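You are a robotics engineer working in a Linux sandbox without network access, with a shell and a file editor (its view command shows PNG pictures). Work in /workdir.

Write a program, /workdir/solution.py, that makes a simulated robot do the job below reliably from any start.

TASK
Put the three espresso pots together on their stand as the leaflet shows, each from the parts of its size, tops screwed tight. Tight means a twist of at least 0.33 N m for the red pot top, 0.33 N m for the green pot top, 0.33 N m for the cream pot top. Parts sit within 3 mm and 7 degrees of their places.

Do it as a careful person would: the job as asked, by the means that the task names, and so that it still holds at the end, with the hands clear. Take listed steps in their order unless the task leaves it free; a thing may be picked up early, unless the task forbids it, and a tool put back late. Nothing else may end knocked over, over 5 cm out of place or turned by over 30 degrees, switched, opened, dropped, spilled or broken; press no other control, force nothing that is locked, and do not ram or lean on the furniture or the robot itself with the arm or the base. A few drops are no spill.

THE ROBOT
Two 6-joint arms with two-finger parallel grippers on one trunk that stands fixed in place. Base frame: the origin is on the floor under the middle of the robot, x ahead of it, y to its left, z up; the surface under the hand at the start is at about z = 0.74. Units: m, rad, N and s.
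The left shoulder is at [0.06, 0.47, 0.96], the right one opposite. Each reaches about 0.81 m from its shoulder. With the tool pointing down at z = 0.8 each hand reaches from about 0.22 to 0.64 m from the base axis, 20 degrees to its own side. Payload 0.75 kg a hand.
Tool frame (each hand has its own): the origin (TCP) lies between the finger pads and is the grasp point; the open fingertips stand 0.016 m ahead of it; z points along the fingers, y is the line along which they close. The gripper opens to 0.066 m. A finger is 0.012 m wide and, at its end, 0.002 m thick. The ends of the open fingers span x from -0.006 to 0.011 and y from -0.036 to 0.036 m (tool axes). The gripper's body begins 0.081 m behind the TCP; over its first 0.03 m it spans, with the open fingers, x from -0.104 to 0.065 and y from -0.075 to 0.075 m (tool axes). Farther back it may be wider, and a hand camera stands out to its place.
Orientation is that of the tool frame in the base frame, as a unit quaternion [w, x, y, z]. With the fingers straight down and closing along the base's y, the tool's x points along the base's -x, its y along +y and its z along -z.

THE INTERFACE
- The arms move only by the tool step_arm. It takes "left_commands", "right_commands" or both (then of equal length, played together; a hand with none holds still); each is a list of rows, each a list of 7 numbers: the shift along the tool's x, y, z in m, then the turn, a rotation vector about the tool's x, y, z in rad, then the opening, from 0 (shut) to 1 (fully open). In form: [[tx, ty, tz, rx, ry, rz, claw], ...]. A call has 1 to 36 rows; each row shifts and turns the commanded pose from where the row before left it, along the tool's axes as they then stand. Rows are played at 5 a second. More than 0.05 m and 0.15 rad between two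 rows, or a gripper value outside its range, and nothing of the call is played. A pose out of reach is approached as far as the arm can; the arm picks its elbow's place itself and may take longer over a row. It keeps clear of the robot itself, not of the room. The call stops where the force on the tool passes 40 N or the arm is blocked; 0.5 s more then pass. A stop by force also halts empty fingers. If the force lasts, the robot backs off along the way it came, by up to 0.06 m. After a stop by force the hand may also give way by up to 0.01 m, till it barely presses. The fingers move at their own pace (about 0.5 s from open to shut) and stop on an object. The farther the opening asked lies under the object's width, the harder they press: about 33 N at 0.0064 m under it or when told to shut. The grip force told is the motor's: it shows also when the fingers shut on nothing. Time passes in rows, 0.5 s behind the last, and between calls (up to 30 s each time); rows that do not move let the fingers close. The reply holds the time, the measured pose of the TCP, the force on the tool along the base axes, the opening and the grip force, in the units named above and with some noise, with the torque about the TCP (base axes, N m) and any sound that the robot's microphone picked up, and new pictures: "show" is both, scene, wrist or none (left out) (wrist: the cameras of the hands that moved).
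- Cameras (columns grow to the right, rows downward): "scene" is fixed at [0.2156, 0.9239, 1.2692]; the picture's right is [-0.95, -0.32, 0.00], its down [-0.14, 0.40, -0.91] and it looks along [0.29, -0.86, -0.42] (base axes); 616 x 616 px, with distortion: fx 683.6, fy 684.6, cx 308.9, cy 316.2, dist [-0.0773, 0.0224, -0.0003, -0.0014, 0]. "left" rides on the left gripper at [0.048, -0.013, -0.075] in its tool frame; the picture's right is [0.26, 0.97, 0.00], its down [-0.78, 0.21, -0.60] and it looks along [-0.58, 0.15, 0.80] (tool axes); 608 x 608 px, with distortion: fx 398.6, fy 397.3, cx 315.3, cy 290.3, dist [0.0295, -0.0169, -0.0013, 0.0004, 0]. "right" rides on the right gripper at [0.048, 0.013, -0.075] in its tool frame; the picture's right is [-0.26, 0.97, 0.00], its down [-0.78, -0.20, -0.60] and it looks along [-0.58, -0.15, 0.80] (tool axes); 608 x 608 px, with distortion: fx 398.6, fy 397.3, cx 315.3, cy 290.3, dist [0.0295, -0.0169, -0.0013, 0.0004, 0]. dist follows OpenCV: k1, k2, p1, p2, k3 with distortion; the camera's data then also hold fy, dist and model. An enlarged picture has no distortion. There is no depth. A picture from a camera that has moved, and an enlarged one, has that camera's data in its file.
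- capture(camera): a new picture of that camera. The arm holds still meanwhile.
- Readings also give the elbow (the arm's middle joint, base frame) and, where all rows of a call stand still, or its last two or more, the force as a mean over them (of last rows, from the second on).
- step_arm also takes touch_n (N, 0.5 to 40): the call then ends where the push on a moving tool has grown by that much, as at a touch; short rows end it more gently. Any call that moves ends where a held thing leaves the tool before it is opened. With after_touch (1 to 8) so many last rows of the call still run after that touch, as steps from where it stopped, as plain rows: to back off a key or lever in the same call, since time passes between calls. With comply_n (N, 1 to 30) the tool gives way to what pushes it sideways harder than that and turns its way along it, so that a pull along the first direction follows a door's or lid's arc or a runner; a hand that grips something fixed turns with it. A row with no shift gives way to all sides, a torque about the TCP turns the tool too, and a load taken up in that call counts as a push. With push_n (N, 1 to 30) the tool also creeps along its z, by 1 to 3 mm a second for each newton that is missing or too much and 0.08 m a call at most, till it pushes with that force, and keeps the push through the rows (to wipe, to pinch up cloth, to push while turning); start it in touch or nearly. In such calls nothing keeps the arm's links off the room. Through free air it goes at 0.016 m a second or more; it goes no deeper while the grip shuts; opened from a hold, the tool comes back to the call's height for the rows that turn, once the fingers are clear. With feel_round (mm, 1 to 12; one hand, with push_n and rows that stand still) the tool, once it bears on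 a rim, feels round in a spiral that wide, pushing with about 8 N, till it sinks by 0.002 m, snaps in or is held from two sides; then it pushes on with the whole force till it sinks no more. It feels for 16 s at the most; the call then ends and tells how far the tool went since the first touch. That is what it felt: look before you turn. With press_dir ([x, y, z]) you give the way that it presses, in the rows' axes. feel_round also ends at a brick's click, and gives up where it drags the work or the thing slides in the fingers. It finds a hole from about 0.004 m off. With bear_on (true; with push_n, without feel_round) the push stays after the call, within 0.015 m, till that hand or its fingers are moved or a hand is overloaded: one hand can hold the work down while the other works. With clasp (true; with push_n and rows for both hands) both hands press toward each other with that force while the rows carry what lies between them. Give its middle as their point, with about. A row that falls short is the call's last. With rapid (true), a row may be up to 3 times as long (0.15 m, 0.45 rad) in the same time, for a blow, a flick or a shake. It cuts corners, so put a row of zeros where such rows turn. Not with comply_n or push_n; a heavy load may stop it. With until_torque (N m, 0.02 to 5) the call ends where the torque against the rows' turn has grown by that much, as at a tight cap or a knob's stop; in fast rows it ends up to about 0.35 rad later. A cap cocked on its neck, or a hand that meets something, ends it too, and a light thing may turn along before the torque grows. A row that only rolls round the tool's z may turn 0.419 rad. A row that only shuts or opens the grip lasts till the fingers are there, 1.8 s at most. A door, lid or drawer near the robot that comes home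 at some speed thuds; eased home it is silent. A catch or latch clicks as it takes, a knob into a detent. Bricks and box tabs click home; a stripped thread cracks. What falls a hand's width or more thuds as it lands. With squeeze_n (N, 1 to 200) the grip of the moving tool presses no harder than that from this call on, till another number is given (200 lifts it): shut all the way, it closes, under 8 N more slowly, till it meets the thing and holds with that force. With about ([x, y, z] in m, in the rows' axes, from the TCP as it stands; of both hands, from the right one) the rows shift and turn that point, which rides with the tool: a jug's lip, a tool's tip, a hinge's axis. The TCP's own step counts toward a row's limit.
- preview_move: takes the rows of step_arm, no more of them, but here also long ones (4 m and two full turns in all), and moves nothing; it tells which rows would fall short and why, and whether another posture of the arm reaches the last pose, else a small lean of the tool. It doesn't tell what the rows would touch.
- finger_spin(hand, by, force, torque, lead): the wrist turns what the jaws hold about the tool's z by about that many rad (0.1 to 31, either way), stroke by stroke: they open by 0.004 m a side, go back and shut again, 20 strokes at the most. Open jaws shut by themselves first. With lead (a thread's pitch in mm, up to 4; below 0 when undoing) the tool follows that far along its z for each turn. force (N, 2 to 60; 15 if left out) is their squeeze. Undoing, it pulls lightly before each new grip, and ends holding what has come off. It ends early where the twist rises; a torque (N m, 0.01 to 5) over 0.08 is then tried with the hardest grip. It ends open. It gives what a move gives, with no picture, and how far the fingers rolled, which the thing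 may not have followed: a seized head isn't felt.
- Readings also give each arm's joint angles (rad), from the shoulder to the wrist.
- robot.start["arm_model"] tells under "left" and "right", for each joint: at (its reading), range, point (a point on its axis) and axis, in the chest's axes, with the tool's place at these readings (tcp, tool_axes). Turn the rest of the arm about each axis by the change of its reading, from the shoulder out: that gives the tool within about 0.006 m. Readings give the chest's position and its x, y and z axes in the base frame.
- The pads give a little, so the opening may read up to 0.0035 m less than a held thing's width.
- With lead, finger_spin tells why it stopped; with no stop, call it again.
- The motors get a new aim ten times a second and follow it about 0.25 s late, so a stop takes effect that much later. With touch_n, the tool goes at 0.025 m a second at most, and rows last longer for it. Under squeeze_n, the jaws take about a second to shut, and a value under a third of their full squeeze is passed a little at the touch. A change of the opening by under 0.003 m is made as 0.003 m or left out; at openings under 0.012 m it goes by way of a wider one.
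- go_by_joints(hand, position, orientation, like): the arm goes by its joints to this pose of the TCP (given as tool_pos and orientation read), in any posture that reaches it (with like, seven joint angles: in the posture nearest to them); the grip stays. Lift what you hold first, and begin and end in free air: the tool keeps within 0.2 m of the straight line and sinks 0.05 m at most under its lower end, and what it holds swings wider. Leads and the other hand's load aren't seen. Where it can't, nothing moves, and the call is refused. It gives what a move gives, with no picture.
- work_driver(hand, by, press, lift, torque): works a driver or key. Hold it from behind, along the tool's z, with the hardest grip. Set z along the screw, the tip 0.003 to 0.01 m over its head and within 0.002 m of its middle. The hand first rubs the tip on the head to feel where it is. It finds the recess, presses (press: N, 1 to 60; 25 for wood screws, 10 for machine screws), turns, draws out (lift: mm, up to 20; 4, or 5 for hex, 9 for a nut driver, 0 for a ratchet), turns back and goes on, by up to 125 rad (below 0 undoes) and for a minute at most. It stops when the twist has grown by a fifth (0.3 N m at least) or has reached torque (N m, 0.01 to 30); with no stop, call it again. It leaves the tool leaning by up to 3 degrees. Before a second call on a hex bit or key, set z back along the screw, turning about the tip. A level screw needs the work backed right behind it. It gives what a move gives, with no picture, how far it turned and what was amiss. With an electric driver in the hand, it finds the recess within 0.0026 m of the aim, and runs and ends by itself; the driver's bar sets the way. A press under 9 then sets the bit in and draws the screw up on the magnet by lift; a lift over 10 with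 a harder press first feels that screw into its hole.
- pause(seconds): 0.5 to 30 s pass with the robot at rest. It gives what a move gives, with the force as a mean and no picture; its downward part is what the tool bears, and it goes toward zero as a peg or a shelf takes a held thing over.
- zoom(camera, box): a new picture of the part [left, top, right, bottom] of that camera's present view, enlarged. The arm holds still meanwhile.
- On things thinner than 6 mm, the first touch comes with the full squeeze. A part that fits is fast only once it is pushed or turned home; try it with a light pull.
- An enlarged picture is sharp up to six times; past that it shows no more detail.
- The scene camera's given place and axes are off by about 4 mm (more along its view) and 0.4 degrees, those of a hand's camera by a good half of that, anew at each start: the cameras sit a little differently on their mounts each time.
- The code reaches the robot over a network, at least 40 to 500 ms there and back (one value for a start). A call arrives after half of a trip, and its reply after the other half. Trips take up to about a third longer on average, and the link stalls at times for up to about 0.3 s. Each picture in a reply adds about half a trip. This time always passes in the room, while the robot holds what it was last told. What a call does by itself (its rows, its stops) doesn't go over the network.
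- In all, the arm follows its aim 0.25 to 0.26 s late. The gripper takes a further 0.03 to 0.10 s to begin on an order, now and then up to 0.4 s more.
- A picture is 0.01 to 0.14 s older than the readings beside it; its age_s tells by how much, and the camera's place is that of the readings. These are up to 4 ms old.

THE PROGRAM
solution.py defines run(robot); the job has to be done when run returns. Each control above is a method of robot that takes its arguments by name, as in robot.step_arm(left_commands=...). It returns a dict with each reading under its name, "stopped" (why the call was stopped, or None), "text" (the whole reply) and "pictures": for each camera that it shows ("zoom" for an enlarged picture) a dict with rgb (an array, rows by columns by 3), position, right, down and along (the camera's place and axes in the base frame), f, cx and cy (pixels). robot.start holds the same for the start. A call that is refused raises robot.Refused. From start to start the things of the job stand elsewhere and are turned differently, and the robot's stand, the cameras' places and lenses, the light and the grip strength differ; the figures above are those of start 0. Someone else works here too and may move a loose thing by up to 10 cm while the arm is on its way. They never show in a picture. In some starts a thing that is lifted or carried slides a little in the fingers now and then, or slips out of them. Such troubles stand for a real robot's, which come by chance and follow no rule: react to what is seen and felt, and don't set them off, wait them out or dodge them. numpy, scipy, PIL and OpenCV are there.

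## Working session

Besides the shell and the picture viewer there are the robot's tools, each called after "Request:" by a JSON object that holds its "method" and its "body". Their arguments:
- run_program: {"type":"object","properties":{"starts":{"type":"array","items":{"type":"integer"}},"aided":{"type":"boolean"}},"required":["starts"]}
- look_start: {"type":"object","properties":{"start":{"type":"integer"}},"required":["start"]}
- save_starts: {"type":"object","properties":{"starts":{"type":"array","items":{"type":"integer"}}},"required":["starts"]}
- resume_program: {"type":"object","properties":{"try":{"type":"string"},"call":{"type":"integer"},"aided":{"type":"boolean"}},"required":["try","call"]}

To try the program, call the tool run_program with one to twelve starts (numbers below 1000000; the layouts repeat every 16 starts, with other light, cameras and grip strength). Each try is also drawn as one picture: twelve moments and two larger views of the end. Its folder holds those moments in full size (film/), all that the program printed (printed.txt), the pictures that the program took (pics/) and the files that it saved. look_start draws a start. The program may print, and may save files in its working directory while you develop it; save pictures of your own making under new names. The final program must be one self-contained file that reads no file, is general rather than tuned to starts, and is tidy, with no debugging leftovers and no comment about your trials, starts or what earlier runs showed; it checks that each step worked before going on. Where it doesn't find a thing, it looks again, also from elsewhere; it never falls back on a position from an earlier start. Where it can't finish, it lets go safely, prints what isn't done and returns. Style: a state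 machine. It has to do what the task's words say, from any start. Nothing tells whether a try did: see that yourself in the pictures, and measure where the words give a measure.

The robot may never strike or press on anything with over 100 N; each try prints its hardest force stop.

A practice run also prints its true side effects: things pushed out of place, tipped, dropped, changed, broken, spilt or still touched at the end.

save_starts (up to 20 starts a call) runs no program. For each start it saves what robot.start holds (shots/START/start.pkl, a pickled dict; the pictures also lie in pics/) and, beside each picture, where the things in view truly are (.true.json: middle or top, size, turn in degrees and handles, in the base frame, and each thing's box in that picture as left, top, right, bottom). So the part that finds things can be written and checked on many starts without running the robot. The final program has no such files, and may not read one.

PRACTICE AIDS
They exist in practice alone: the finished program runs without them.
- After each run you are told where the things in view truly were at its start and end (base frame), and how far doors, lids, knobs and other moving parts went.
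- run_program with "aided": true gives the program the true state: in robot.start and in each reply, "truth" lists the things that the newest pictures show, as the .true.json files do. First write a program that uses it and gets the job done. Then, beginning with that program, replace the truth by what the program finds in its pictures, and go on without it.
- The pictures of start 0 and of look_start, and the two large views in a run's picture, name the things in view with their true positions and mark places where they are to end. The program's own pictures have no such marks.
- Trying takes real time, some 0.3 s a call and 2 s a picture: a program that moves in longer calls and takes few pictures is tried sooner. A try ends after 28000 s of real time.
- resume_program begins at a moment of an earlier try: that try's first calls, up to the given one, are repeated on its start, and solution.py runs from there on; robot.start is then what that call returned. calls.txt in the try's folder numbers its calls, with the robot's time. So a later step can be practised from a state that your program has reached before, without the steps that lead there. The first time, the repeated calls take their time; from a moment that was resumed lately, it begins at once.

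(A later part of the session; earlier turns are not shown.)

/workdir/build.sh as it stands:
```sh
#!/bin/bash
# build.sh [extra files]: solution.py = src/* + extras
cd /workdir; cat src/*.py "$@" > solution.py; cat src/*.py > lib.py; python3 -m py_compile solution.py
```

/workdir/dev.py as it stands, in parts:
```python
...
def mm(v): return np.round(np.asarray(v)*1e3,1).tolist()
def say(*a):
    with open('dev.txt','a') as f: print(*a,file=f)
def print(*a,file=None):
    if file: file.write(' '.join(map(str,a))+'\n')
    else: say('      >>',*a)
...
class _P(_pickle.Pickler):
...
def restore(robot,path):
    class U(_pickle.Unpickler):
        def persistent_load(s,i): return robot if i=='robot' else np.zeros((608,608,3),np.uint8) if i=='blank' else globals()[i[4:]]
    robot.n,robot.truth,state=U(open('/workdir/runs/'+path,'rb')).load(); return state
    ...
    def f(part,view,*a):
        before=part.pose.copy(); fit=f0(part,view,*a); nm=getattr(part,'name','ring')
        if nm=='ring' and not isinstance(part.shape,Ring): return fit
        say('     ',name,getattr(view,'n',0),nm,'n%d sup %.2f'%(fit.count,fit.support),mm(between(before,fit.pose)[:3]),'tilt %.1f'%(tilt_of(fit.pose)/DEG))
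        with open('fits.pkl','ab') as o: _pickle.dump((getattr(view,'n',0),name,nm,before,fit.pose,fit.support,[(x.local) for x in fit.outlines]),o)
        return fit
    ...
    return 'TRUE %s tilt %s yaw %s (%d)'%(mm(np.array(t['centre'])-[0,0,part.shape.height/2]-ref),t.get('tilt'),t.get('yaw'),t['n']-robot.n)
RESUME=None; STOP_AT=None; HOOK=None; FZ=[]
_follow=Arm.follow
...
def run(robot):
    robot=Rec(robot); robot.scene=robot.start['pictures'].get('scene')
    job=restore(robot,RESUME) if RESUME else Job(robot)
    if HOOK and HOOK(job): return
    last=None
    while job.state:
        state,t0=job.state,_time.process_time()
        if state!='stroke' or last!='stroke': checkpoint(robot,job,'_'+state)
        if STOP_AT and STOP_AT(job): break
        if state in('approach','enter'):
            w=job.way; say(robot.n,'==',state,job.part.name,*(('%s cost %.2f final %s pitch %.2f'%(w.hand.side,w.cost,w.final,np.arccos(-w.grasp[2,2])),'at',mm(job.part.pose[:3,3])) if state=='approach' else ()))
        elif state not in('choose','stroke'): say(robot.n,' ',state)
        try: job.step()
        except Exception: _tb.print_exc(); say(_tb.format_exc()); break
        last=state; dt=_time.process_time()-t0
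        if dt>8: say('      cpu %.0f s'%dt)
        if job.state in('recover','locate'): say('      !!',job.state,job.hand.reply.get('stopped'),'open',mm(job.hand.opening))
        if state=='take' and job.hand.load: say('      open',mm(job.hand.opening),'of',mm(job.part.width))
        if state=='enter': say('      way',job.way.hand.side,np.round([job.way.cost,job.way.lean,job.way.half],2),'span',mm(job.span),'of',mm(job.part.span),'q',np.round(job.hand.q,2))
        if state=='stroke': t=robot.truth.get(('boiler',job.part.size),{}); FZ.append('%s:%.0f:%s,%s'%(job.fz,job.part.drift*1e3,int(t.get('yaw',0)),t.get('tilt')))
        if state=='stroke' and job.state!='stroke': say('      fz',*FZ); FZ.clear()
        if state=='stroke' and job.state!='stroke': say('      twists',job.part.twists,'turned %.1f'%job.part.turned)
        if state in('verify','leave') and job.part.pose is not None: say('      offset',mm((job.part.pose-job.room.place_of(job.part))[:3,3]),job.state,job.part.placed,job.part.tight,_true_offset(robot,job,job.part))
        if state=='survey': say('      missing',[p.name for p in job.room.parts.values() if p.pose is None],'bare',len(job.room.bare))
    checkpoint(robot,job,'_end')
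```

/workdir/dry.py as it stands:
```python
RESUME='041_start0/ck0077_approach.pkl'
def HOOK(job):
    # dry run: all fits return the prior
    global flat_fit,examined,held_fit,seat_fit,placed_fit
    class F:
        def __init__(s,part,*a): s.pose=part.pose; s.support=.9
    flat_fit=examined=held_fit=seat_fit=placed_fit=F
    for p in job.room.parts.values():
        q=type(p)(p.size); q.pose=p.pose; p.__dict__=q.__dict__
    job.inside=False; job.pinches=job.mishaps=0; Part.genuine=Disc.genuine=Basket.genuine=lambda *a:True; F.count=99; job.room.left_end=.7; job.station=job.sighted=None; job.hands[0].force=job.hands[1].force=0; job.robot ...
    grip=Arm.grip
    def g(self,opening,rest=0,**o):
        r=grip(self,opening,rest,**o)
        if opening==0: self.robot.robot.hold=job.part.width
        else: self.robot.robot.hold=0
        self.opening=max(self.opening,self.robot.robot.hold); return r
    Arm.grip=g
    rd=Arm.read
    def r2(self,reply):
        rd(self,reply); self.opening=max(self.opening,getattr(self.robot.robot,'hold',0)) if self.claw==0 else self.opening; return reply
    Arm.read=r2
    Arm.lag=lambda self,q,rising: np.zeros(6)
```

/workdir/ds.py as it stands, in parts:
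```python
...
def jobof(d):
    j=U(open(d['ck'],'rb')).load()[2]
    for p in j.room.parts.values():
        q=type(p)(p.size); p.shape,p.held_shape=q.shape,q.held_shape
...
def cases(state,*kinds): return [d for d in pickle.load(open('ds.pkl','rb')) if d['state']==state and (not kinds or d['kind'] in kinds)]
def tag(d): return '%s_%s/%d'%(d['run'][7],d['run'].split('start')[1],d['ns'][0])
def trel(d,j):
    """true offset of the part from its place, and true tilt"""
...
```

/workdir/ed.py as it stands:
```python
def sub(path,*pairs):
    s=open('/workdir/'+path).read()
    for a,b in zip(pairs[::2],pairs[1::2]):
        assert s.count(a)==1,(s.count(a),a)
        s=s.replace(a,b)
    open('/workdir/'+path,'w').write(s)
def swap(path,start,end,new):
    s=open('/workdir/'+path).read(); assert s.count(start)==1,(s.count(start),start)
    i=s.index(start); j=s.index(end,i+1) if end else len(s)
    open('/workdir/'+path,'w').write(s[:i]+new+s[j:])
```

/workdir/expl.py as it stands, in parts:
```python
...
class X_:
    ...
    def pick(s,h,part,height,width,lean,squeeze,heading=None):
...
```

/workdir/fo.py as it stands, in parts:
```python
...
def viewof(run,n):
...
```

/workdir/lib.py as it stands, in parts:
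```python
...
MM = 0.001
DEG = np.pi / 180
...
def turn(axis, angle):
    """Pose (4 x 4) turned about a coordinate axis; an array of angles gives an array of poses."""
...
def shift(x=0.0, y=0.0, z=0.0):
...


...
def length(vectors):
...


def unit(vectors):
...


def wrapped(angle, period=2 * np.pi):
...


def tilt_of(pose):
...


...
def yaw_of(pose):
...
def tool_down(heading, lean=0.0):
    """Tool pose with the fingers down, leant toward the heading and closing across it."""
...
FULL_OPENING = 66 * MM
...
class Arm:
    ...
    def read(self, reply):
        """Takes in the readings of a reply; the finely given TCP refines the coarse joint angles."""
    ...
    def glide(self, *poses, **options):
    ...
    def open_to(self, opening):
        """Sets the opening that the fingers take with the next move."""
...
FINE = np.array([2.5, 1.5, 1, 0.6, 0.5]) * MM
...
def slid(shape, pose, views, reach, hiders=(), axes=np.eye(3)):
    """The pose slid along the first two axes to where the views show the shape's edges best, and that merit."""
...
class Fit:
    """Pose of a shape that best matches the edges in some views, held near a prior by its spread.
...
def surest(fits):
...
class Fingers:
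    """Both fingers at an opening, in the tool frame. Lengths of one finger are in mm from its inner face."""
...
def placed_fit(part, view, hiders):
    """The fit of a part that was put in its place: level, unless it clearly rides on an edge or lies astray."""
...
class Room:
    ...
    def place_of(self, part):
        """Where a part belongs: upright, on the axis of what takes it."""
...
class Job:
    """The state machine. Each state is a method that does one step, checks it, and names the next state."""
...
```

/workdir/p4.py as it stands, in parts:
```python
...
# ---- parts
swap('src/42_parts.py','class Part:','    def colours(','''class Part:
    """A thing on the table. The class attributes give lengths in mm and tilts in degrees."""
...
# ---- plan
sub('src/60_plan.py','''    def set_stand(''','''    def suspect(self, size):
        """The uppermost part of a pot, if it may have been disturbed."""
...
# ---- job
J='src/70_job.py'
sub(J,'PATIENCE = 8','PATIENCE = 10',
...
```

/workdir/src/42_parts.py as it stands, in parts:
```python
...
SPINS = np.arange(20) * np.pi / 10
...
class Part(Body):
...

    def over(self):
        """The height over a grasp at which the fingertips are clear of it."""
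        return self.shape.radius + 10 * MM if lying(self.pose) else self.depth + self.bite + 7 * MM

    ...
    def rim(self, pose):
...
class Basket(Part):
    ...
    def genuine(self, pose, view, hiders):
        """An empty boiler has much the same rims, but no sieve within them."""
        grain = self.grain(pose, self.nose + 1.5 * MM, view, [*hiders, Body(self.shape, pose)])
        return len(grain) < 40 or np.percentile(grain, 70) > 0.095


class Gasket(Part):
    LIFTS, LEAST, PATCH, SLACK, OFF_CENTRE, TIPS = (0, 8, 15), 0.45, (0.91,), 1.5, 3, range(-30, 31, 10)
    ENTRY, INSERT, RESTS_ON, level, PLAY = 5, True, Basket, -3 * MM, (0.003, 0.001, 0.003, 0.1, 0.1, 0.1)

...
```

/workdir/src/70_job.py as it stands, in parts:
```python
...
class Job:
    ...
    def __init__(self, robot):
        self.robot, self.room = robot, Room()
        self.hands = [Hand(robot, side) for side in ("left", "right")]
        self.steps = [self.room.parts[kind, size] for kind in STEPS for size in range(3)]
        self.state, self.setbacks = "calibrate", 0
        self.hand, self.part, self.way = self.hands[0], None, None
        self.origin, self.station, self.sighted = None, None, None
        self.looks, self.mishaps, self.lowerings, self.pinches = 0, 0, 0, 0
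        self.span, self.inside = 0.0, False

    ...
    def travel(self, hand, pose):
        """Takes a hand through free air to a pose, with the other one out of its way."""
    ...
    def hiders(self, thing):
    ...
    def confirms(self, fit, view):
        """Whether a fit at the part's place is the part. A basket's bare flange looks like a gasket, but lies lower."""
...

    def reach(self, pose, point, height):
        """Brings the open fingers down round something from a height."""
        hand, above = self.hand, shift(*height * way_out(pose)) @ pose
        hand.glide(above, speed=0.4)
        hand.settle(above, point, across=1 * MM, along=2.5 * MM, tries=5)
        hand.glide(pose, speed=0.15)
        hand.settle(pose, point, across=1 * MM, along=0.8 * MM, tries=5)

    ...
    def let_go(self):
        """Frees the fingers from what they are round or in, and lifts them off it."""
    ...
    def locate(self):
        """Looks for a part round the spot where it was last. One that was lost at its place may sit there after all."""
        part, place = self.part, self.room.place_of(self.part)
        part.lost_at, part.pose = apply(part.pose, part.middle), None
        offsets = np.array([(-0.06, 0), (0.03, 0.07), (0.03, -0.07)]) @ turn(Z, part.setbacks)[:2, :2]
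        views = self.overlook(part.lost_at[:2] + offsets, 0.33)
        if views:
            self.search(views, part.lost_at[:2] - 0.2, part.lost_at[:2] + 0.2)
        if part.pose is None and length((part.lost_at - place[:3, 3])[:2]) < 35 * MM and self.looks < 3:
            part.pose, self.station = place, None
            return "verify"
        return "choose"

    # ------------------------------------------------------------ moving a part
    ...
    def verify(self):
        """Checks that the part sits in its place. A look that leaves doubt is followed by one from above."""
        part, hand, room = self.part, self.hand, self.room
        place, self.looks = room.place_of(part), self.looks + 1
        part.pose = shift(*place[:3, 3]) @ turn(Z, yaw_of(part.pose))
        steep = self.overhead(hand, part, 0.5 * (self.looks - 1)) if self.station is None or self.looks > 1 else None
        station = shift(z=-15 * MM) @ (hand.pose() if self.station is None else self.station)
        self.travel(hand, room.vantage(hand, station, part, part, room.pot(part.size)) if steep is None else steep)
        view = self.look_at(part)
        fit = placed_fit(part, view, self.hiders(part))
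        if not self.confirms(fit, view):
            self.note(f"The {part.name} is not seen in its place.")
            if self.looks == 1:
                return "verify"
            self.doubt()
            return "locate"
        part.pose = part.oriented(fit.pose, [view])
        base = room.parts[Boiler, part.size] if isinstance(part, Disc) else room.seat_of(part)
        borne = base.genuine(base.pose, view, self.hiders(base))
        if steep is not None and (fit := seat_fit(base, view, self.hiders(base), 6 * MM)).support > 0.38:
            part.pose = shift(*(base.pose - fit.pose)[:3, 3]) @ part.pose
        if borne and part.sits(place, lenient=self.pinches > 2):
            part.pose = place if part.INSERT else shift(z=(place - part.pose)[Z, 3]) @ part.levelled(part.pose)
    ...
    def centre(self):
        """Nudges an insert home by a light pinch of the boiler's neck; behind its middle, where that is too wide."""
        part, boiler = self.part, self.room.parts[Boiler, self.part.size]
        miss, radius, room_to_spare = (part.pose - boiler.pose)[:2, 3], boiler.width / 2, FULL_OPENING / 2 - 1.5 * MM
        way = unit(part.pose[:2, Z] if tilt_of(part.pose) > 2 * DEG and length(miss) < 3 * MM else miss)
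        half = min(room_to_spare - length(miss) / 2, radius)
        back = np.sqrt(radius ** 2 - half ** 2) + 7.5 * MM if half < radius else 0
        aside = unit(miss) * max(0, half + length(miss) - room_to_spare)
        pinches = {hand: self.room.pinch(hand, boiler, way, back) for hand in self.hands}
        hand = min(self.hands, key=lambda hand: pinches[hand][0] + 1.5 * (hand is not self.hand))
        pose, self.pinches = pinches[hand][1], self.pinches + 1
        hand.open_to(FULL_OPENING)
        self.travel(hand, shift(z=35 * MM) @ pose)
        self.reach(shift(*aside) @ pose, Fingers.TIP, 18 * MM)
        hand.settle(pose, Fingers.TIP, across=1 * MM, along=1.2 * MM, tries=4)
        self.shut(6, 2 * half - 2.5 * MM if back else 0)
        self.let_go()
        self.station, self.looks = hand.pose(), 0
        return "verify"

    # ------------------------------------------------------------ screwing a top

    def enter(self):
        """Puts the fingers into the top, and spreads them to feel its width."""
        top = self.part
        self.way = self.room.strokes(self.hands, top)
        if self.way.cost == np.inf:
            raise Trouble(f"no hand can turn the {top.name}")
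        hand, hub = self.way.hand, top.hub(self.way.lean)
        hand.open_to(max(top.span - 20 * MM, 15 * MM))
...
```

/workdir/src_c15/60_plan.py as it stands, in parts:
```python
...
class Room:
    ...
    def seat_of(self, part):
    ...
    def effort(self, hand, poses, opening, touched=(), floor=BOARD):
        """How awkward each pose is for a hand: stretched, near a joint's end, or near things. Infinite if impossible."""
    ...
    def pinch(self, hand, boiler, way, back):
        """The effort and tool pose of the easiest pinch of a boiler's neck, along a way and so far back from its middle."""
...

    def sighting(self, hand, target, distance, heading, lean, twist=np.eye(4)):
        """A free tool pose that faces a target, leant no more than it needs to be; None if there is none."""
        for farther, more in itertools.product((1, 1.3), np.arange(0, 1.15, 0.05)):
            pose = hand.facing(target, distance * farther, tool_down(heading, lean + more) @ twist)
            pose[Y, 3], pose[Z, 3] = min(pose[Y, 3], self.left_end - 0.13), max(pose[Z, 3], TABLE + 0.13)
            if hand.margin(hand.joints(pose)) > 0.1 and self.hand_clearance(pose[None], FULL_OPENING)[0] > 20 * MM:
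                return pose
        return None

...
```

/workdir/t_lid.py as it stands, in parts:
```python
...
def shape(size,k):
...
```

```bash
cd /workdir; python3 - <<'E'
from ed import *
sub('src/42_parts.py','''    def over(self):
''','''    def hooked(self, place):
        """Whether it is wedged askew in the mouth of what takes it."""
        return False

    def over(self):
''','''        return len(grain) < 40 or np.percentile(grain, 70) > 0.095
''','''        return len(grain) < 40 or np.percentile(grain, 70) > 0.095

    def hooked(self, place):
        miss = (self.rim(self.pose) - self.rim(place)) / MM
        return 8 * DEG < tilt_of(self.pose) < 32 * DEG and length(miss[:2]) < 12 and 2 < miss[Z] < 18
''')
sub('src/60_plan.py','''    def sighting(self,''','''    def sweep(self, hand, basket, way):
        """The effort and first tool pose of the easiest sweep of the shut fingertips along a way, within a hooked basket."""
        boiler, (headings, leans) = self.seat_of(basket), np.reshape(np.meshgrid(SPINS, np.arange(12) / 10), (2, -1))
        poses = tool_down(headings, leans) @ shift(*-Fingers.TIP)
        poses[:, :3, 3] += [*basket.rim(basket.pose)[:2], boiler.rim(boiler.pose)[Z] + 13 * MM]
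        cost = self.effort(hand, poses, 0, [basket, boiler]) + leans ** 2 + 2 * np.maximum(-poses[:, :3, Z] @ way, 0)
        return cost.min(), poses[cost.argmin()]

    def sighting(self,''')
sub('src/70_job.py','''    # ------------------------------------------------------------ screwing a top
''','''    def unhook(self):
        """Tips a hooked basket upright by a sweep of the shut fingers toward its raised side, so that it drops home."""
        basket, boiler = self.part, self.room.seat_of(self.part)
        way = -unit(basket.pose[:3, Z] * [1, 1, 0])
        hand, pose = self.easiest({hand: self.room.sweep(hand, basket, way) for hand in self.hands})
        stroke = (boiler.pose[:3, 3] - basket.rim(basket.pose)) @ way + boiler.width / 2 - 8 * MM
        hand.open_to(0)
        self.travel(hand, shift(z=35 * MM) @ pose)
        self.reach(pose, Fingers.TIP, 16 * MM)
        hand.glide(shift(*stroke * way) @ pose, speed=0.05, rest=1)
        hand.glide(pose, speed=0.2)
        self.let_go()
        hand.open_to(FULL_OPENING)
        self.station, self.looks = None, 0
        return "verify"

    # ------------------------------------------------------------ screwing a top
''','''        pinches = {hand: self.room.pinch(hand, boiler, way, back) for hand in self.hands}
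        hand = min(self.hands, key=lambda hand: pinches[hand][0] + 1.5 * (hand is not self.hand))
        pose, self.pinches = pinches[hand][1], self.pinches + 1
''','''        hand, pose = self.easiest({hand: self.room.pinch(hand, boiler, way, back) for hand in self.hands})
''','''    def reach(self, pose, point, height):''','''    def easiest(self, nudges):
        """The hand and tool pose for a nudge, out of each hand's effort and pose; the hand in work is favoured."""
        hand = min(self.hands, key=lambda hand: nudges[hand][0] + 1.5 * (hand is not self.hand))
        self.nudges += 1
        return hand, nudges[hand][1]

    def reach(self, pose, point, height):''','''        fit = placed_fit(part, view, self.hiders(part))
        if not self.confirms(fit, view):
''','''        fit = placed_fit(part, view, self.hiders(part))
        if part.hooked(fit.pose, place) and fit.support > (0.45 if steep is None else 0.25) and self.nudges < 4:
            part.pose = fit.pose
            return "unhook"
        if not self.confirms(fit, view):
''','''            part.pose, self.station = place, None
            return "verify"
        return "choose"
''','''            part.pose, self.station = place, None
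            return "verify"
        return "unhook" if part.pose is not None and part.hooked(part.pose, place) and self.nudges < 4 else "choose"
''')
s=open('src/70_job.py').read().replace('self.pinches','self.nudges'); open('src/70_job.py','w').write(s)
sub('src/42_parts.py','''    def hooked(self, place):
        """Whether it is wedged askew in the mouth of what takes it."""''','''    def hooked(self, pose, place):
        """Whether a pose has it wedged askew in the mouth of what takes it."""''','''    def hooked(self, place):
        miss = (self.rim(self.pose) - self.rim(place)) / MM
        return 8 * DEG < tilt_of(self.pose) <''','''    def hooked(self, pose, place):
        miss = (self.rim(pose) - self.rim(place)) / MM
        return 8 * DEG < tilt_of(pose) <''')
E
cat > e_un.py <<'E'

RESUME=open('/workdir/resume.txt').read().strip() if False else 'XXX'
def upgrade(job):
    for p in job.room.parts.values():
        q=type(p)(p.size)
        for k in('pose','placed','tight','setbacks','suspect','lost_at','failures'): setattr(q,k,getattr(p,k,getattr(q,k)))
        p.__dict__=q.__dict__
    job.nudges=0
    for h in job.hands: h.balance=np.ones(3)
def HOOK(job): upgrade(job)
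def STOP_AT(job): return job.state=='choose'
E
ls runs/050_start88/ck*verify* runs/050_start87/ck*verify* runs/050_start80/ck*verify* | tr '\n' ' '; grep -n "pinches" *.py | cut -c1-60
sed -i 's/pinches/nudges/g' dry.py v3.py
sed "s#^RESUME=.*#RESUME='050_start88/ck0321_verify.pkl'#" e_un.py > exp.py; ./build.sh dev.py exp.py
```

```text
runs/050_start80/ck0102_verify.pkl runs/050_start80/ck0151_verify.pkl runs/050_start80/ck0186_verify.pkl runs/050_start80/ck0214_verify.pkl runs/050_start80/ck0254_verify.pkl runs/050_start80/ck0276_verify.pkl runs/050_start80/ck0278_verify.pkl runs/050_start80/ck0294_verify.pkl runs/050_start80/ck0296_verify.pkl runs/050_start80/ck0332_verify.pkl runs/050_start80/ck0357_verify.pkl runs/050_start80/ck0379_verify.pkl runs/050_start80/ck0402_verify.pkl runs/050_start80/ck0423_verify.pkl runs/050_start80/ck0440_verify.pkl runs/050_start80/ck0448_verify.pkl runs/050_start80/ck0466_verify.pkl runs/050_start80/ck0475_verify.pkl runs/050_start80/ck0494_verify.pkl runs/050_start80/ck0525_verify.pkl runs/050_start80/ck0693_verify.pkl runs/050_start80/ck0748_verify.pkl runs/050_start80/ck0848_verify.pkl runs/050_start80/ck0990_verify.pkl runs/050_start80/ck1011_verify.pkl runs/050_start80/ck1046_verify.pkl runs/050_start87/ck0101_verify.pkl runs/050_start87/ck0135_verify.pkl runs/050_start87/ck0176_verify.pkl runs/050_start87/ck0203_verify.pkl runs/050_start87/ck0226_verify.pkl runs/050_start87/ck0273_verify.pkl runs/050_start87/ck0275_verify.pkl runs/050_start87/ck0455_verify.pkl runs/050_start87/ck0482_verify.pkl runs/050_start87/ck0495_verify.pkl runs/050_start87/ck0577_verify.pkl runs/050_start87/ck0603_verify.pkl runs/050_start87/ck0630_verify.pkl runs/050_start87/ck0770_verify.pkl runs/050_start87/ck0973_verify.pkl runs/050_start87/ck1003_verify.pkl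 runs/050_start88/ck0153_verify.pkl runs/050_start88/ck0222_verify.pkl runs/050_start88/ck0250_verify.pkl runs/050_start88/ck0278_verify.pkl runs/050_start88/ck0321_verify.pkl runs/050_start88/ck0323_verify.pkl runs/050_start88/ck0346_verify.pkl runs/050_start88/ck0358_verify.pkl runs/050_start88/ck0384_verify.pkl runs/050_start88/ck0386_verify.pkl dry.py:10:    job.inside=False; job.pinches=job.mishaps=0; P
lib.py:1684:        self.looks, self.mishaps, self.lowerings
lib.py:1948:        self.looks, self.pinches, self.station, 
lib.py:2088:        if borne and part.sits(place, lenient=se
lib.py:2092:        if borne and part.nearly_sits(place) and
lib.py:2108:        pinches = {hand: self.room.pinch(hand, b
lib.py:2109:        hand = min(self.hands, key=lambda hand: 
lib.py:2110:        pose, self.pinches = pinches[hand][1], s
p4.py:149:''','''        self.looks, self.mishaps, self.lowe
p4.py:216:''','''        self.looks, self.pinches, self.stat
p4.py:272:        if borne and part.sits(place, lenient=self
p4.py:276:        if borne and part.nearly_sits(place) and s
p4.py:292:        pinches = {hand: self.room.pinch(hand, boi
p4.py:293:        hand = min(self.hands, key=lambda hand: pi
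p4.py:294:        pose, self.pinches = pinches[hand][1], sel
solution.py:1684:        self.looks, self.mishaps, self.lowe
solution.py:1948:        self.looks, self.pinches, self.stat
solution.py:2088:        if borne and part.sits(place, lenie
solution.py:2092:        if borne and part.nearly_sits(place
solution.py:2108:        pinches = {hand: self.room.pinch(ha
solution.py:2109:        hand = min(self.hands, key=lambda h
solution.py:2110:        pose, self.pinches = pinches[hand][
v3.py:11:    v=viewof(d['run'],d['ns'][0]); j.pinches=0; j.t
v5.py:15:    v=viewof(d['run'],d['ns'][0]); j.pinches=0; j.t
```

```bash
cd /workdir; python3 - <<'E'
from ed import *
sub('dev.py','''    job=restore(robot,RESUME) if RESUME else Job(robot)
''','''    job=restore(robot,pick(robot,RESUME)) if RESUME else Job(robot)
''','''RESUME=None; STOP_AT''','''def pick(robot,names):
    if isinstance(names,str): return names
    def gap(nm):
        run,ck=nm.split('/'); n=int(ck[2:6]); d=[l for l in map(_json.loads,open('/workdir/runs/%s/log.jsonl'%run)) if l['n']<=n and 'left_tool_pos' in l][-1]
        return sum(length(np.subtract(d[k],robot.start[k])) for k in('left_tool_pos','right_tool_pos'))
    nm=min(names,key=gap); say('resume',nm,gap(nm)); return nm
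RESUME=None; STOP_AT''')
E
sed -i "s#^RESUME=.*#RESUME=['050_start88/ck0321_verify.pkl','050_start88/ck0384_verify.pkl','050_start87/ck0273_verify.pkl','050_start80/ck0276_verify.pkl','049_start69/ck0246_verify.pkl','049_start75/ck0204_verify.pkl','049_start76/ck0213_verify.pkl']#" e_un.py; ./build.sh dev.py e_un.py; ls runs/049_start69/ck0246* runs/049_start75/ck0204* runs/049_start76/ck0213*; head -3 runs/050_start88/calls.txt; sed -n 318,323p runs/050_start88/calls.txt
```

```text
runs/049_start69/ck0246_verify.pkl
runs/049_start75/ck0204_verify.pkl
runs/049_start76/ck0213_verify.pkl
1 0.8 s go_by_joints
2 4.3 s step_arm
3 4.5 s capture
318 552.4 s zoom
319 555.6 s step_arm
320 556.6 s step_arm
321 558.0 s step_arm
322 560.0 s step_arm
323 560.2 s zoom
```

Request:
{"method": "resume_program", "body": {"try": "050_start88", "call": 321, "aided": true}}

```text
start 88: the program ran to its end; ended at 581 s after 13 calls; force stops 0; side effects: none; picture: runs/051_start88/film.png
truly, at the start (base frame, m): pot stand middle [0.453, -0.057, 0.749], turned 14.0 degrees; small pot boiler middle [0.474, 0.209, 0.773], turned -35.0 degrees; small coffee basket middle [0.638, -0.228, 0.754], turned 85.0 degrees; small gasket middle [0.408, -0.36, 0.757], turned -90.0 degrees; small filter disc middle [0.328, -0.448, 0.757], turned -90.0 degrees; red pot lid middle [0.49, -0.272, 0.764], turned -90.0 degrees; medium pot boiler middle [0.607, 0.255, 0.777], turned -124.0 degrees; medium coffee basket middle [0.642, -0.33, 0.756], turned 114.0 degrees; medium gasket middle [0.408, -0.448, 0.757], turned -90.0 degrees; medium filter disc middle [0.328, -0.272, 0.757], turned -90.0 degrees; green pot lid middle [0.464, -0.56, 0.756], turned 68.0 degrees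; large pot boiler middle [0.319, 0.142, 0.781], turned -88.0 degrees; large coffee basket middle [0.746, -0.402, 0.771], turned -141.0 degrees; large gasket middle [0.408, -0.272, 0.757], turned -90.0 degrees; large filter disc middle [0.328, -0.36, 0.757], turned -90.0 degrees; cream pot lid middle [0.49, -0.36, 0.764], turned -90.0 degrees
truly, at the end (base frame, m): pot stand middle [0.453, -0.057, 0.749], turned 14.0 degrees; small pot boiler middle [0.398, -0.129, 0.777], turned -130.0 degrees; small coffee basket middle [0.397, -0.129, 0.783], turned 1.0 degrees; small gasket middle [0.408, -0.36, 0.757], turned -90.0 degrees; small filter disc middle [0.328, -0.448, 0.757], turned -90.0 degrees; red pot lid middle [0.49, -0.272, 0.764], turned -90.0 degrees; medium pot boiler middle [0.534, -0.093, 0.781], turned 124.0 degrees; medium coffee basket middle [0.642, -0.33, 0.756], turned 114.0 degrees; medium gasket middle [0.408, -0.448, 0.757], turned -90.0 degrees; medium filter disc middle [0.328, -0.272, 0.757], turned -90.0 degrees; green pot lid middle [0.464, -0.56, 0.756], turned 68.0 degrees; large pot boiler middle [0.441, -0.006, 0.785], turned -61.0 degrees; large coffee basket middle [0.746, -0.402, 0.771], turned -141.0 degrees; large gasket middle [0.408, -0.272, 0.757], turned -90.0 degrees; large filter disc middle [0.328, -0.36, 0.757], turned -90.0 degrees; cream pot lid middle [0.49, -0.36, 0.764], turned -90.0 degrees
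```

Request:
{"method": "resume_program", "body": {"try": "050_start88", "call": 384, "aided": true}}

```text
start 88: the program ran to its end; ended at 696 s after 20 calls; force stops 0; side effects: none; picture: runs/052_start88/film.png
truly, at the start (base frame, m): pot stand middle [0.453, -0.057, 0.749], turned 14.0 degrees; small pot boiler middle [0.474, 0.209, 0.773], turned -35.0 degrees; small coffee basket middle [0.638, -0.228, 0.754], turned 85.0 degrees; small gasket middle [0.408, -0.36, 0.757], turned -90.0 degrees; small filter disc middle [0.328, -0.448, 0.757], turned -90.0 degrees; red pot lid middle [0.49, -0.272, 0.764], turned -90.0 degrees; medium pot boiler middle [0.607, 0.255, 0.777], turned -124.0 degrees; medium coffee basket middle [0.642, -0.33, 0.756], turned 114.0 degrees; medium gasket middle [0.408, -0.448, 0.757], turned -90.0 degrees; medium filter disc middle [0.328, -0.272, 0.757], turned -90.0 degrees; green pot lid middle [0.464, -0.56, 0.756], turned 68.0 degrees; large pot boiler middle [0.319, 0.142, 0.781], turned -88.0 degrees; large coffee basket middle [0.746, -0.402, 0.771], turned -141.0 degrees; large gasket middle [0.408, -0.272, 0.757], turned -90.0 degrees; large filter disc middle [0.328, -0.36, 0.757], turned -90.0 degrees; cream pot lid middle [0.49, -0.36, 0.764], turned -90.0 degrees
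truly, at the end (base frame, m): pot stand middle [0.453, -0.057, 0.749], turned 14.0 degrees; small pot boiler middle [0.398, -0.129, 0.777], turned -130.0 degrees; small coffee basket middle [0.397, -0.126, 0.794], turned -1.0 degrees; small gasket middle [0.408, -0.36, 0.757], turned -90.0 degrees; small filter disc middle [0.328, -0.448, 0.757], turned -90.0 degrees; red pot lid middle [0.49, -0.272, 0.764], turned -90.0 degrees; medium pot boiler middle [0.534, -0.092, 0.781], turned 123.0 degrees; medium coffee basket middle [0.533, -0.092, 0.787], turned -169.0 degrees; medium gasket middle [0.408, -0.448, 0.757], turned -90.0 degrees; medium filter disc middle [0.328, -0.272, 0.757], turned -90.0 degrees; green pot lid middle [0.464, -0.56, 0.756], turned 68.0 degrees; large pot boiler middle [0.441, -0.006, 0.785], turned -61.0 degrees; large coffee basket middle [0.44, -0.006, 0.791], turned -136.0 degrees; large gasket middle [0.408, -0.272, 0.757], turned -90.0 degrees; large filter disc middle [0.328, -0.36, 0.757], turned -90.0 degrees; cream pot lid middle [0.49, -0.36, 0.764], turned -90.0 degrees
```

Request:
{"method": "resume_program", "body": {"try": "050_start87", "call": 273, "aided": true}}

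```text
start 87: the program ran to its end; ended at 469 s after 22 calls; force stops 0; side effects: none; picture: runs/053_start87/film.png
truly, at the start (base frame, m): pot stand middle [0.587, 0.068, 0.749], turned -70.0 degrees; small pot boiler middle [0.549, 0.275, 0.773], turned -168.0 degrees; small coffee basket middle [0.754, -0.205, 0.763], turned 137.0 degrees; small gasket middle [0.508, -0.26, 0.757], turned -90.0 degrees; small filter disc middle [0.428, -0.348, 0.757], turned -90.0 degrees; red pot lid middle [0.59, -0.172, 0.764], turned -90.0 degrees; medium pot boiler middle [0.647, 0.305, 0.777], turned -96.0 degrees; medium coffee basket middle [0.746, -0.285, 0.767], turned 83.0 degrees; medium gasket middle [0.508, -0.348, 0.757], turned -90.0 degrees; medium filter disc middle [0.428, -0.172, 0.757], turned -90.0 degrees; green pot lid middle [0.495, -0.463, 0.756], turned 25.0 degrees; large pot boiler middle [0.422, 0.36, 0.781], turned 70.0 degrees; large coffee basket middle [0.732, -0.462, 0.771], turned -20.0 degrees; large gasket middle [0.508, -0.172, 0.757], turned -90.0 degrees; large filter disc middle [0.428, -0.26, 0.757], turned -90.0 degrees; cream pot lid middle [0.59, -0.26, 0.764], turned -90.0 degrees
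truly, at the end (base frame, m): pot stand middle [0.587, 0.068, 0.749], turned -70.0 degrees; small pot boiler middle [0.511, 0.117, 0.777], turned -176.0 degrees; small coffee basket middle [0.511, 0.116, 0.783], turned 177.0 degrees; small gasket middle [0.508, -0.26, 0.757], turned -90.0 degrees; small filter disc middle [0.428, -0.348, 0.757], turned -90.0 degrees; red pot lid middle [0.59, -0.172, 0.764], turned -90.0 degrees; medium pot boiler middle [0.56, -0.014, 0.781], turned -143.0 degrees; medium coffee basket middle [0.56, -0.014, 0.787], turned 106.0 degrees; medium gasket middle [0.508, -0.348, 0.757], turned -90.0 degrees; medium filter disc middle [0.428, -0.172, 0.757], turned -90.0 degrees; green pot lid middle [0.495, -0.463, 0.756], turned 25.0 degrees; large pot boiler middle [0.639, 0.086, 0.785], turned 130.0 degrees; large coffee basket middle [0.639, 0.087, 0.791], turned 2.0 degrees; large gasket middle [0.508, -0.172, 0.757], turned -90.0 degrees; large filter disc middle [0.428, -0.26, 0.757], turned -90.0 degrees; cream pot lid middle [0.59, -0.26, 0.764], turned -90.0 degrees
```

Request:
{"method": "resume_program", "body": {"try": "050_start80", "call": 276, "aided": true}}

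```text
start 80: the program ran to its end; ended at 540 s after 18 calls; force stops 0; side effects: none; picture: runs/054_start80/film.png
truly, at the start (base frame, m): pot stand middle [0.471, -0.042, 0.749], turned -71.0 degrees; small pot boiler middle [0.518, 0.223, 0.773], turned -152.0 degrees; small coffee basket middle [0.712, -0.334, 0.763], turned -54.0 degrees; small gasket middle [0.459, -0.348, 0.757], turned -91.0 degrees; small filter disc middle [0.377, -0.434, 0.757], turned -91.0 degrees; red pot lid middle [0.564, -0.542, 0.756], turned -92.0 degrees; medium pot boiler middle [0.761, 0.249, 0.769], turned 99.0 degrees; medium coffee basket middle [0.712, -0.418, 0.767], turned 77.0 degrees; medium gasket middle [0.457, -0.436, 0.757], turned -91.0 degrees; medium filter disc middle [0.38, -0.258, 0.757], turned -91.0 degrees; green pot lid middle [0.414, -0.554, 0.756], turned 140.0 degrees; large pot boiler middle [0.358, 0.27, 0.781], turned -4.0 degrees; large coffee basket middle [0.755, -0.571, 0.771], turned 111.0 degrees; large gasket middle [0.46, -0.26, 0.757], turned -91.0 degrees; large filter disc middle [0.379, -0.346, 0.757], turned -91.0 degrees; cream pot lid middle [0.541, -0.349, 0.764], turned -91.0 degrees
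truly, at the end (base frame, m): pot stand middle [0.471, -0.042, 0.749], turned -71.0 degrees; small pot boiler middle [0.396, 0.007, 0.777], turned 179.0 degrees; small coffee basket middle [0.791, -0.345, 0.754], turned -74.0 degrees; red pot lid middle [0.564, -0.542, 0.756], turned -92.0 degrees; medium pot boiler middle [0.442, -0.122, 0.781], turned 56.0 degrees; medium coffee basket middle [0.443, -0.122, 0.787], turned 79.0 degrees; medium filter disc middle [0.38, -0.258, 0.757], turned -91.0 degrees; large pot boiler middle [0.524, -0.024, 0.785], turned -106.0 degrees; large coffee basket middle [0.523, -0.024, 0.791], turned 121.0 degrees; large filter disc middle [0.379, -0.346, 0.757], turned -91.0 degrees; cream pot lid middle [0.541, -0.349, 0.764], turned -91.0 degrees; red pot top middle [0.361, 0.393, 0.779], turned 179.0 degrees; green pot top middle [0.498, 0.347, 0.783], turned 90.0 degrees; cream pot top middle [0.611, 0.392, 0.787], turned -68.0 degrees; funnel board middle [0.501, -0.349, 0.765], turned -91.0 degrees; espresso pot set leaflet middle [0.811, -0.073, 0.873], turned -90.0 degrees
```

Request:
{"method": "resume_program", "body": {"try": "049_start76", "call": 213, "aided": true}}

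```text
start 76: the program ran to its end; ended at 333 s after 14 calls; force stops 0; side effects: none; picture: runs/055_start76/film.png
truly, at the start (base frame, m): pot stand middle [0.51, -0.046, 0.749], turned -92.0 degrees; small pot boiler middle [0.427, 0.228, 0.773], turned 45.0 degrees; small coffee basket middle [0.634, -0.521, 0.763], turned 107.0 degrees; small gasket middle [0.395, -0.345, 0.757], turned -88.0 degrees; small filter disc middle [0.318, -0.435, 0.757], turned -88.0 degrees; red pot lid middle [0.299, -0.056, 0.756], turned -179.0 degrees; medium pot boiler middle [0.561, 0.226, 0.777], turned 101.0 degrees; medium coffee basket middle [0.423, -0.536, 0.767], turned 159.0 degrees; medium gasket middle [0.398, -0.433, 0.757], turned -88.0 degrees; medium filter disc middle [0.313, -0.259, 0.757], turned -88.0 degrees; green pot lid middle [0.31, -0.558, 0.756], turned 80.0 degrees; large pot boiler middle [0.303, 0.166, 0.781], turned 84.0 degrees; large coffee basket middle [0.669, -0.396, 0.771], turned -153.0 degrees; large gasket middle [0.393, -0.257, 0.757], turned -88.0 degrees; large filter disc middle [0.315, -0.347, 0.757], turned -88.0 degrees; cream pot lid middle [0.477, -0.343, 0.764], turned -88.0 degrees
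truly, at the end (base frame, m): pot stand middle [0.51, -0.046, 0.749], turned -92.0 degrees; small pot boiler middle [0.457, 0.027, 0.777], turned 18.0 degrees; small coffee basket middle [0.457, 0.027, 0.783], turned 131.0 degrees; small gasket middle [0.395, -0.345, 0.757], turned -88.0 degrees; small filter disc middle [0.318, -0.435, 0.757], turned -88.0 degrees; red pot lid middle [0.299, -0.056, 0.756], turned -179.0 degrees; medium pot boiler middle [0.453, -0.113, 0.781], turned 33.0 degrees; medium coffee basket middle [0.423, -0.536, 0.767], turned 159.0 degrees; medium gasket middle [0.398, -0.433, 0.757], turned -88.0 degrees; medium filter disc middle [0.313, -0.259, 0.757], turned -88.0 degrees; green pot lid middle [0.31, -0.558, 0.756], turned 80.0 degrees; large pot boiler middle [0.564, -0.047, 0.785], turned 69.0 degrees; large coffee basket middle [0.669, -0.396, 0.771], turned -153.0 degrees; large gasket middle [0.393, -0.257, 0.757], turned -88.0 degrees; large filter disc middle [0.315, -0.347, 0.757], turned -88.0 degrees; cream pot lid middle [0.477, -0.343, 0.764], turned -88.0 degrees
```

```bash
cd /workdir; for r in runs/05[1-5]_*; do echo $r; cat $r/dev.txt; done
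```

```text
runs/051_start88
resume 050_start88/ck0321_verify.pkl 0.00039999999999995595
321   verify
      examined 323 small basket n57 sup 0.24 [-12.1, 1.9, -0.6] tilt 13.1
      placed_fit 323 small basket n121 sup 0.36 [8.0, 5.4, 12.6] tilt 17.3
      offset [8.0, 5.4, 12.6] verify False True TRUE [-1.0, 3.0, 11.0] tilt 20 yaw -1.0 (0)
323   verify
      placed_fit 325 small basket n120 sup 0.73 [-1.0, 7.6, 12.5] tilt 20.0
      offset [-1.0, 7.6, 12.5] unhook False True TRUE [-1.0, 3.0, 11.0] tilt 20 yaw -1.0 (0)
325   unhook
332   verify
      placed_fit 334 small basket n120 sup 0.72 [1.2, -3.5, -0.1] tilt 0.0
      seat_fit 334 small boiler n132 sup 0.39 [0.8, -3.7, -0.0] tilt 0.0
      offset [0.0, 0.0, 0.0] choose True True TRUE [-1.0, 0.0, 0.0] tilt 0 yaw 1.0 (0)
runs/052_start88
resume 050_start88/ck0384_verify.pkl 0.0004605551275464531
384   verify
      examined 386 large basket n47 sup 0.34 [7.0, -9.8, -5.5] tilt 10.9
      placed_fit 386 large basket n120 sup 0.31 [17.7, -0.1, 12.7] tilt 20.1
      >> The large basket is not seen in its place.
      offset [0.0, 0.0, 0.0] verify False True TRUE [4.0, -2.0, 11.0] tilt 18 yaw -134.0 (0)
386   verify
      examined 388 large basket n120 sup 0.34 [5.3, 5.1, 12.9] tilt 11.4
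      placed_fit 388 large basket n123 sup 0.29 [13.0, -0.3, 14.3] tilt 18.0
      offset [13.0, -0.3, 14.3] unhook False True TRUE [4.0, -2.0, 11.0] tilt 18 yaw -134.0 (0)
388   unhook
      unsettled 393 398 [0.0, 0.9, 1.8, 18.6, -4.3, 3.6]
402   verify
      placed_fit 404 large basket n120 sup 0.69 [-1.9, 0.6, 0.6] tilt 0.0
      seat_fit 404 large boiler n121 sup 0.39 [-2.1, 0.4, 0.0] tilt 0.0
      offset [0.0, 0.0, 0.0] choose True True TRUE [-1.0, 0.0, 0.0] tilt 0 yaw -136.0 (0)
runs/053_start87
resume 050_start87/ck0273_verify.pkl 0.000674165738677381
273   verify
      examined 275 large basket n41 sup 0.47 [4.6, -3.0, -5.0] tilt 1.6
      placed_fit 275 large basket n41 sup 0.47 [4.6, -3.0, -5.0] tilt 1.6
      offset [4.6, -3.0, -5.0] centre False True TRUE [4.0, 0.0, 10.0] tilt 15 yaw 3.0 (0)
275   centre
      unsettled 281 286 [0.9, -0.3, -0.6, -13.8, 52.4, -22.6]
      unsettled 286 290 [-0.2, -0.6, -0.3, -13.5, 43.9, -35.7]
293   verify
      placed_fit 295 large basket n101 sup 0.75 [-1.1, 0.5, 0.6] tilt 0.0
      offset [0.0, 0.0, 0.0] choose True True TRUE [0.0, 1.0, 0.0] tilt 0 yaw 2.0 (0)
runs/054_start80
resume 050_start80/ck0276_verify.pkl 0.00042360679775003783
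276   verify
      examined 278 large basket n113 sup 0.32 [10.7, -5.0, 11.6] tilt 12.1
      placed_fit 278 large basket n103 sup 0.25 [-3.6, -0.0, -0.0] tilt 0.0
      >> The large basket is not seen in its place.
      offset [0.0, 0.0, 0.0] verify False True TRUE [4.0, -1.0, 10.0] tilt 17 yaw 125.0 (0)
278   verify
      examined 280 large basket n96 sup 0.24 [9.9, -3.6, 0.2] tilt 12.8
      placed_fit 280 large basket n129 sup 0.28 [13.2, 5.9, 13.2] tilt 18.0
      offset [13.2, 5.9, 13.2] unhook False True TRUE [4.0, -1.0, 10.0] tilt 17 yaw 125.0 (0)
280   unhook
292   verify
      examined 294 large basket n120 sup 0.64 [-2.1, 1.1, 0.2] tilt 0.2
      placed_fit 294 large basket n120 sup 0.63 [-2.1, 0.9, 0.2] tilt 0.0
      seat_fit 294 large boiler n115 sup 0.35 [-1.4, 0.3, -0.0] tilt 0.0
      offset [0.0, 0.0, 0.0] choose True True TRUE [-1.0, 0.0, 0.0] tilt 0 yaw 121.0 (0)
runs/055_start76
resume 049_start76/ck0213_verify.pkl 0.0006324555320336885
213   verify
      placed_fit 215 small basket n132 sup 0.85 [-11.8, -2.8, 14.3] tilt 22.6
      offset [-11.8, -2.8, 14.3] unhook False True TRUE [-4.0, 0.0, 11.0] tilt 23 yaw 125.0 (0)
215   unhook
225   verify
      placed_fit 227 small basket n120 sup 0.78 [0.5, 0.8, 0.4] tilt 0.0
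      seat_fit 227 small boiler n137 sup 0.38 [0.1, 0.4, 0.0] tilt 0.0
      offset [0.0, 0.0, 0.0] choose True True TRUE [0.0, 0.0, 0.0] tilt 0 yaw 131.0 (0)
```

```bash
cd /workdir; sed -i 's/pinches/nudges/g' v5.py; (timeout 400 python3 ds.py 050 >/dev/null 2>&1; echo built) ; cat > k1.py <<'E'
from ds import *
import time
D=[]
for d in cases('verify','Basket'):
    j=jobof(d); e,t=trel(d,j)
    if e is None or t<8: continue
    p=j.part; place=j.room.place_of(p); p.pose=shift(*place[:3,3])@turn(Z,yaw_of(p.pose)); v=viewof(d['run'],d['ns'][0]); H=j.hiders(p)
    phi=np.arctan2(e[1],e[0]); h=p.shape.height
    def hk(phi,t): return shift(*place[:3,3])@shift(z=h/2+10.5*MM)@turn(Z,phi)@shift(3.8*MM)@turn(Y,-t*DEG)@shift(z=-h/2)
    tr=surest(Fit(p.shape,slid(p.shape,hk(phi+a,t),[v],6*MM,H)[0],[0.004,0.004,0.002,0.06,0.06,0.2],[v],FINE[1:],H) for a in(-.3,-.15,0,.15,.3))
    t0=time.time(); f=placed_fit(p,v,H)
    def desc(f): return 'n%d s%.2f rim %s t%.0f dir %4.0f'%(f.count,f.support,mm(p.rim(f.pose)-p.rim(place)),tilt_of(f.pose)/DEG,wrapped(np.arctan2(-f.pose[1,2],-f.pose[0,2])-phi)/DEG)
    print(tag(d),p.size,'t',t,'up %.2f'%unit(v.eye-p.rim(place))[2],'| true',desc(tr),'| fit',desc(f),'%.1fs'%(time.time()-t0),flush=True)
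E
python3 k1.py
```

```text
built
3_35/301 1 t 19 up 0.70 | true n111 s0.73 rim [-4.3, -2.2, 9.3] t19 dir    8 | fit n109 s0.43 rim [-6.7, -2.6, 10.7] t19 dir   -6 0.7s
3_39/331 1 t 21 up 0.51 | true n120 s0.84 rim [-4.8, -3.5, 11.1] t21 dir   -3 | fit n120 s0.29 rim [-0.1, -1.4, 9.7] t19 dir   19 0.7s
3_39/495 2 t 19 up 0.34 | true n113 s0.76 rim [-5.3, 0.2, 10.3] t19 dir   -8 | fit n113 s0.74 rim [-5.4, 0.3, 10.4] t19 dir   -8 0.3s
3_40/413 2 t 18 up 0.57 | true n120 s0.46 rim [-3.5, -0.2, 8.5] t17 dir   -2 | fit n120 s0.84 rim [-5.5, -0.1, 10.7] t18 dir    8 0.3s
3_41/316 1 t 23 up 0.62 | true n120 s0.43 rim [-3.9, -2.5, 8.9] t24 dir    7 | fit n54 s0.40 rim [1.2, 1.7, -5.1] t1 dir   -5 0.7s
3_41/555 2 t 18 up 0.52 | true n142 s0.77 rim [2.8, -1.2, 9.9] t18 dir   10 | fit n142 s0.75 rim [2.7, -1.2, 10.0] t18 dir   10 0.3s
3_42/326 2 t 16 up 0.72 | true n120 s0.75 rim [-3.2, -1.6, 9.7] t16 dir    7 | fit n120 s0.54 rim [-4.6, -2.2, 10.0] t19 dir    6 0.6s
9_69/248 1 t 16 up 0.39 | true n111 s0.76 rim [4.0, -2.0, 8.0] t16 dir   -4 | fit n106 s0.39 rim [-13.1, 5.1, 1.4] t1 dir  -62 0.7s
9_75/206 0 t 21 up 0.86 | true n132 s0.84 rim [4.9, -1.0, 9.8] t21 dir    5 | fit n131 s0.84 rim [4.9, -1.0, 9.8] t21 dir    5 0.3s
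9_75/231 0 t 22 up 0.68 | true n125 s0.86 rim [5.5, -0.3, 9.2] t22 dir  -12 | fit n124 s0.41 rim [2.9, -3.9, 10.4] t20 dir  -28 0.6s
9_75/233 0 t 22 up 0.94 | true n134 s0.83 rim [5.8, -0.8, 9.1] t22 dir  -12 | fit n134 s0.62 rim [5.3, -1.1, 9.4] t21 dir  -16 0.5s
9_76/215 0 t 23 up 0.68 | true n131 s0.83 rim [5.2, 1.7, 10.3] t23 dir   14 | fit n133 s0.82 rim [5.2, 1.7, 10.2] t23 dir   14 0.3s
0_80/278 2 t 17 up 0.45 | true n115 s0.78 rim [-5.2, 2.1, 9.4] t17 dir   -6 | fit n113 s0.28 rim [-2.7, 3.5, 9.4] t16 dir  -24 0.6s
0_80/280 2 t 17 up 0.83 | true n126 s0.45 rim [-6.2, 1.4, 10.8] t17 dir   -3 | fit n129 s0.27 rim [-5.7, 2.9, 10.1] t18 dir   22 0.5s
0_80/296 2 t 17 up 0.82 | true n120 s0.41 rim [-6.0, 1.4, 9.6] t18 dir    3 | fit n120 s0.55 rim [-5.5, 2.3, 9.5] t17 dir   -6 0.5s
0_80/298 2 t 17 up 0.83 | true n127 s0.44 rim [-5.7, 1.7, 10.4] t17 dir   -2 | fit n127 s0.34 rim [-5.6, 1.5, 10.3] t19 dir   -2 0.5s
0_87/275 2 t 15 up 0.50 | true n120 s0.62 rim [-5.0, -0.5, 8.9] t14 dir    5 | fit n41 s0.48 rim [2.9, -1.7, -5.5] t2 dir  -52 0.6s
0_87/277 2 t 15 up 0.77 | true n120 s0.56 rim [-4.5, -0.3, 8.7] t15 dir    4 | fit n120 s0.35 rim [-5.6, 3.2, 9.6] t18 dir  -28 0.6s
0_88/323 0 t 20 up 0.12 | true n88 s0.53 rim [0.0, -4.9, 9.8] t19 dir   -6 | fit n84 s0.32 rim [0.3, -4.1, 9.2] t21 dir    9 0.6s
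0_88/325 0 t 20 up 0.97 | true n120 s0.75 rim [1.8, -8.2, 9.2] t20 dir  -10 | fit n120 s0.73 rim [1.8, -8.3, 9.3] t20 dir   -9 0.3s
0_88/386 2 t 18 up 0.60 | true n120 s0.76 rim [-5.9, 2.0, 11.0] t18 dir    2 | fit n120 s0.28 rim [-5.3, -0.9, 9.9] t19 dir   28 0.7s
0_88/388 2 t 18 up 0.90 | true n127 s0.44 rim [-5.6, 0.7, 10.6] t16 dir    6 | fit n120 s0.31 rim [-6.5, 1.5, 11.5] t18 dir   38 0.6s
```

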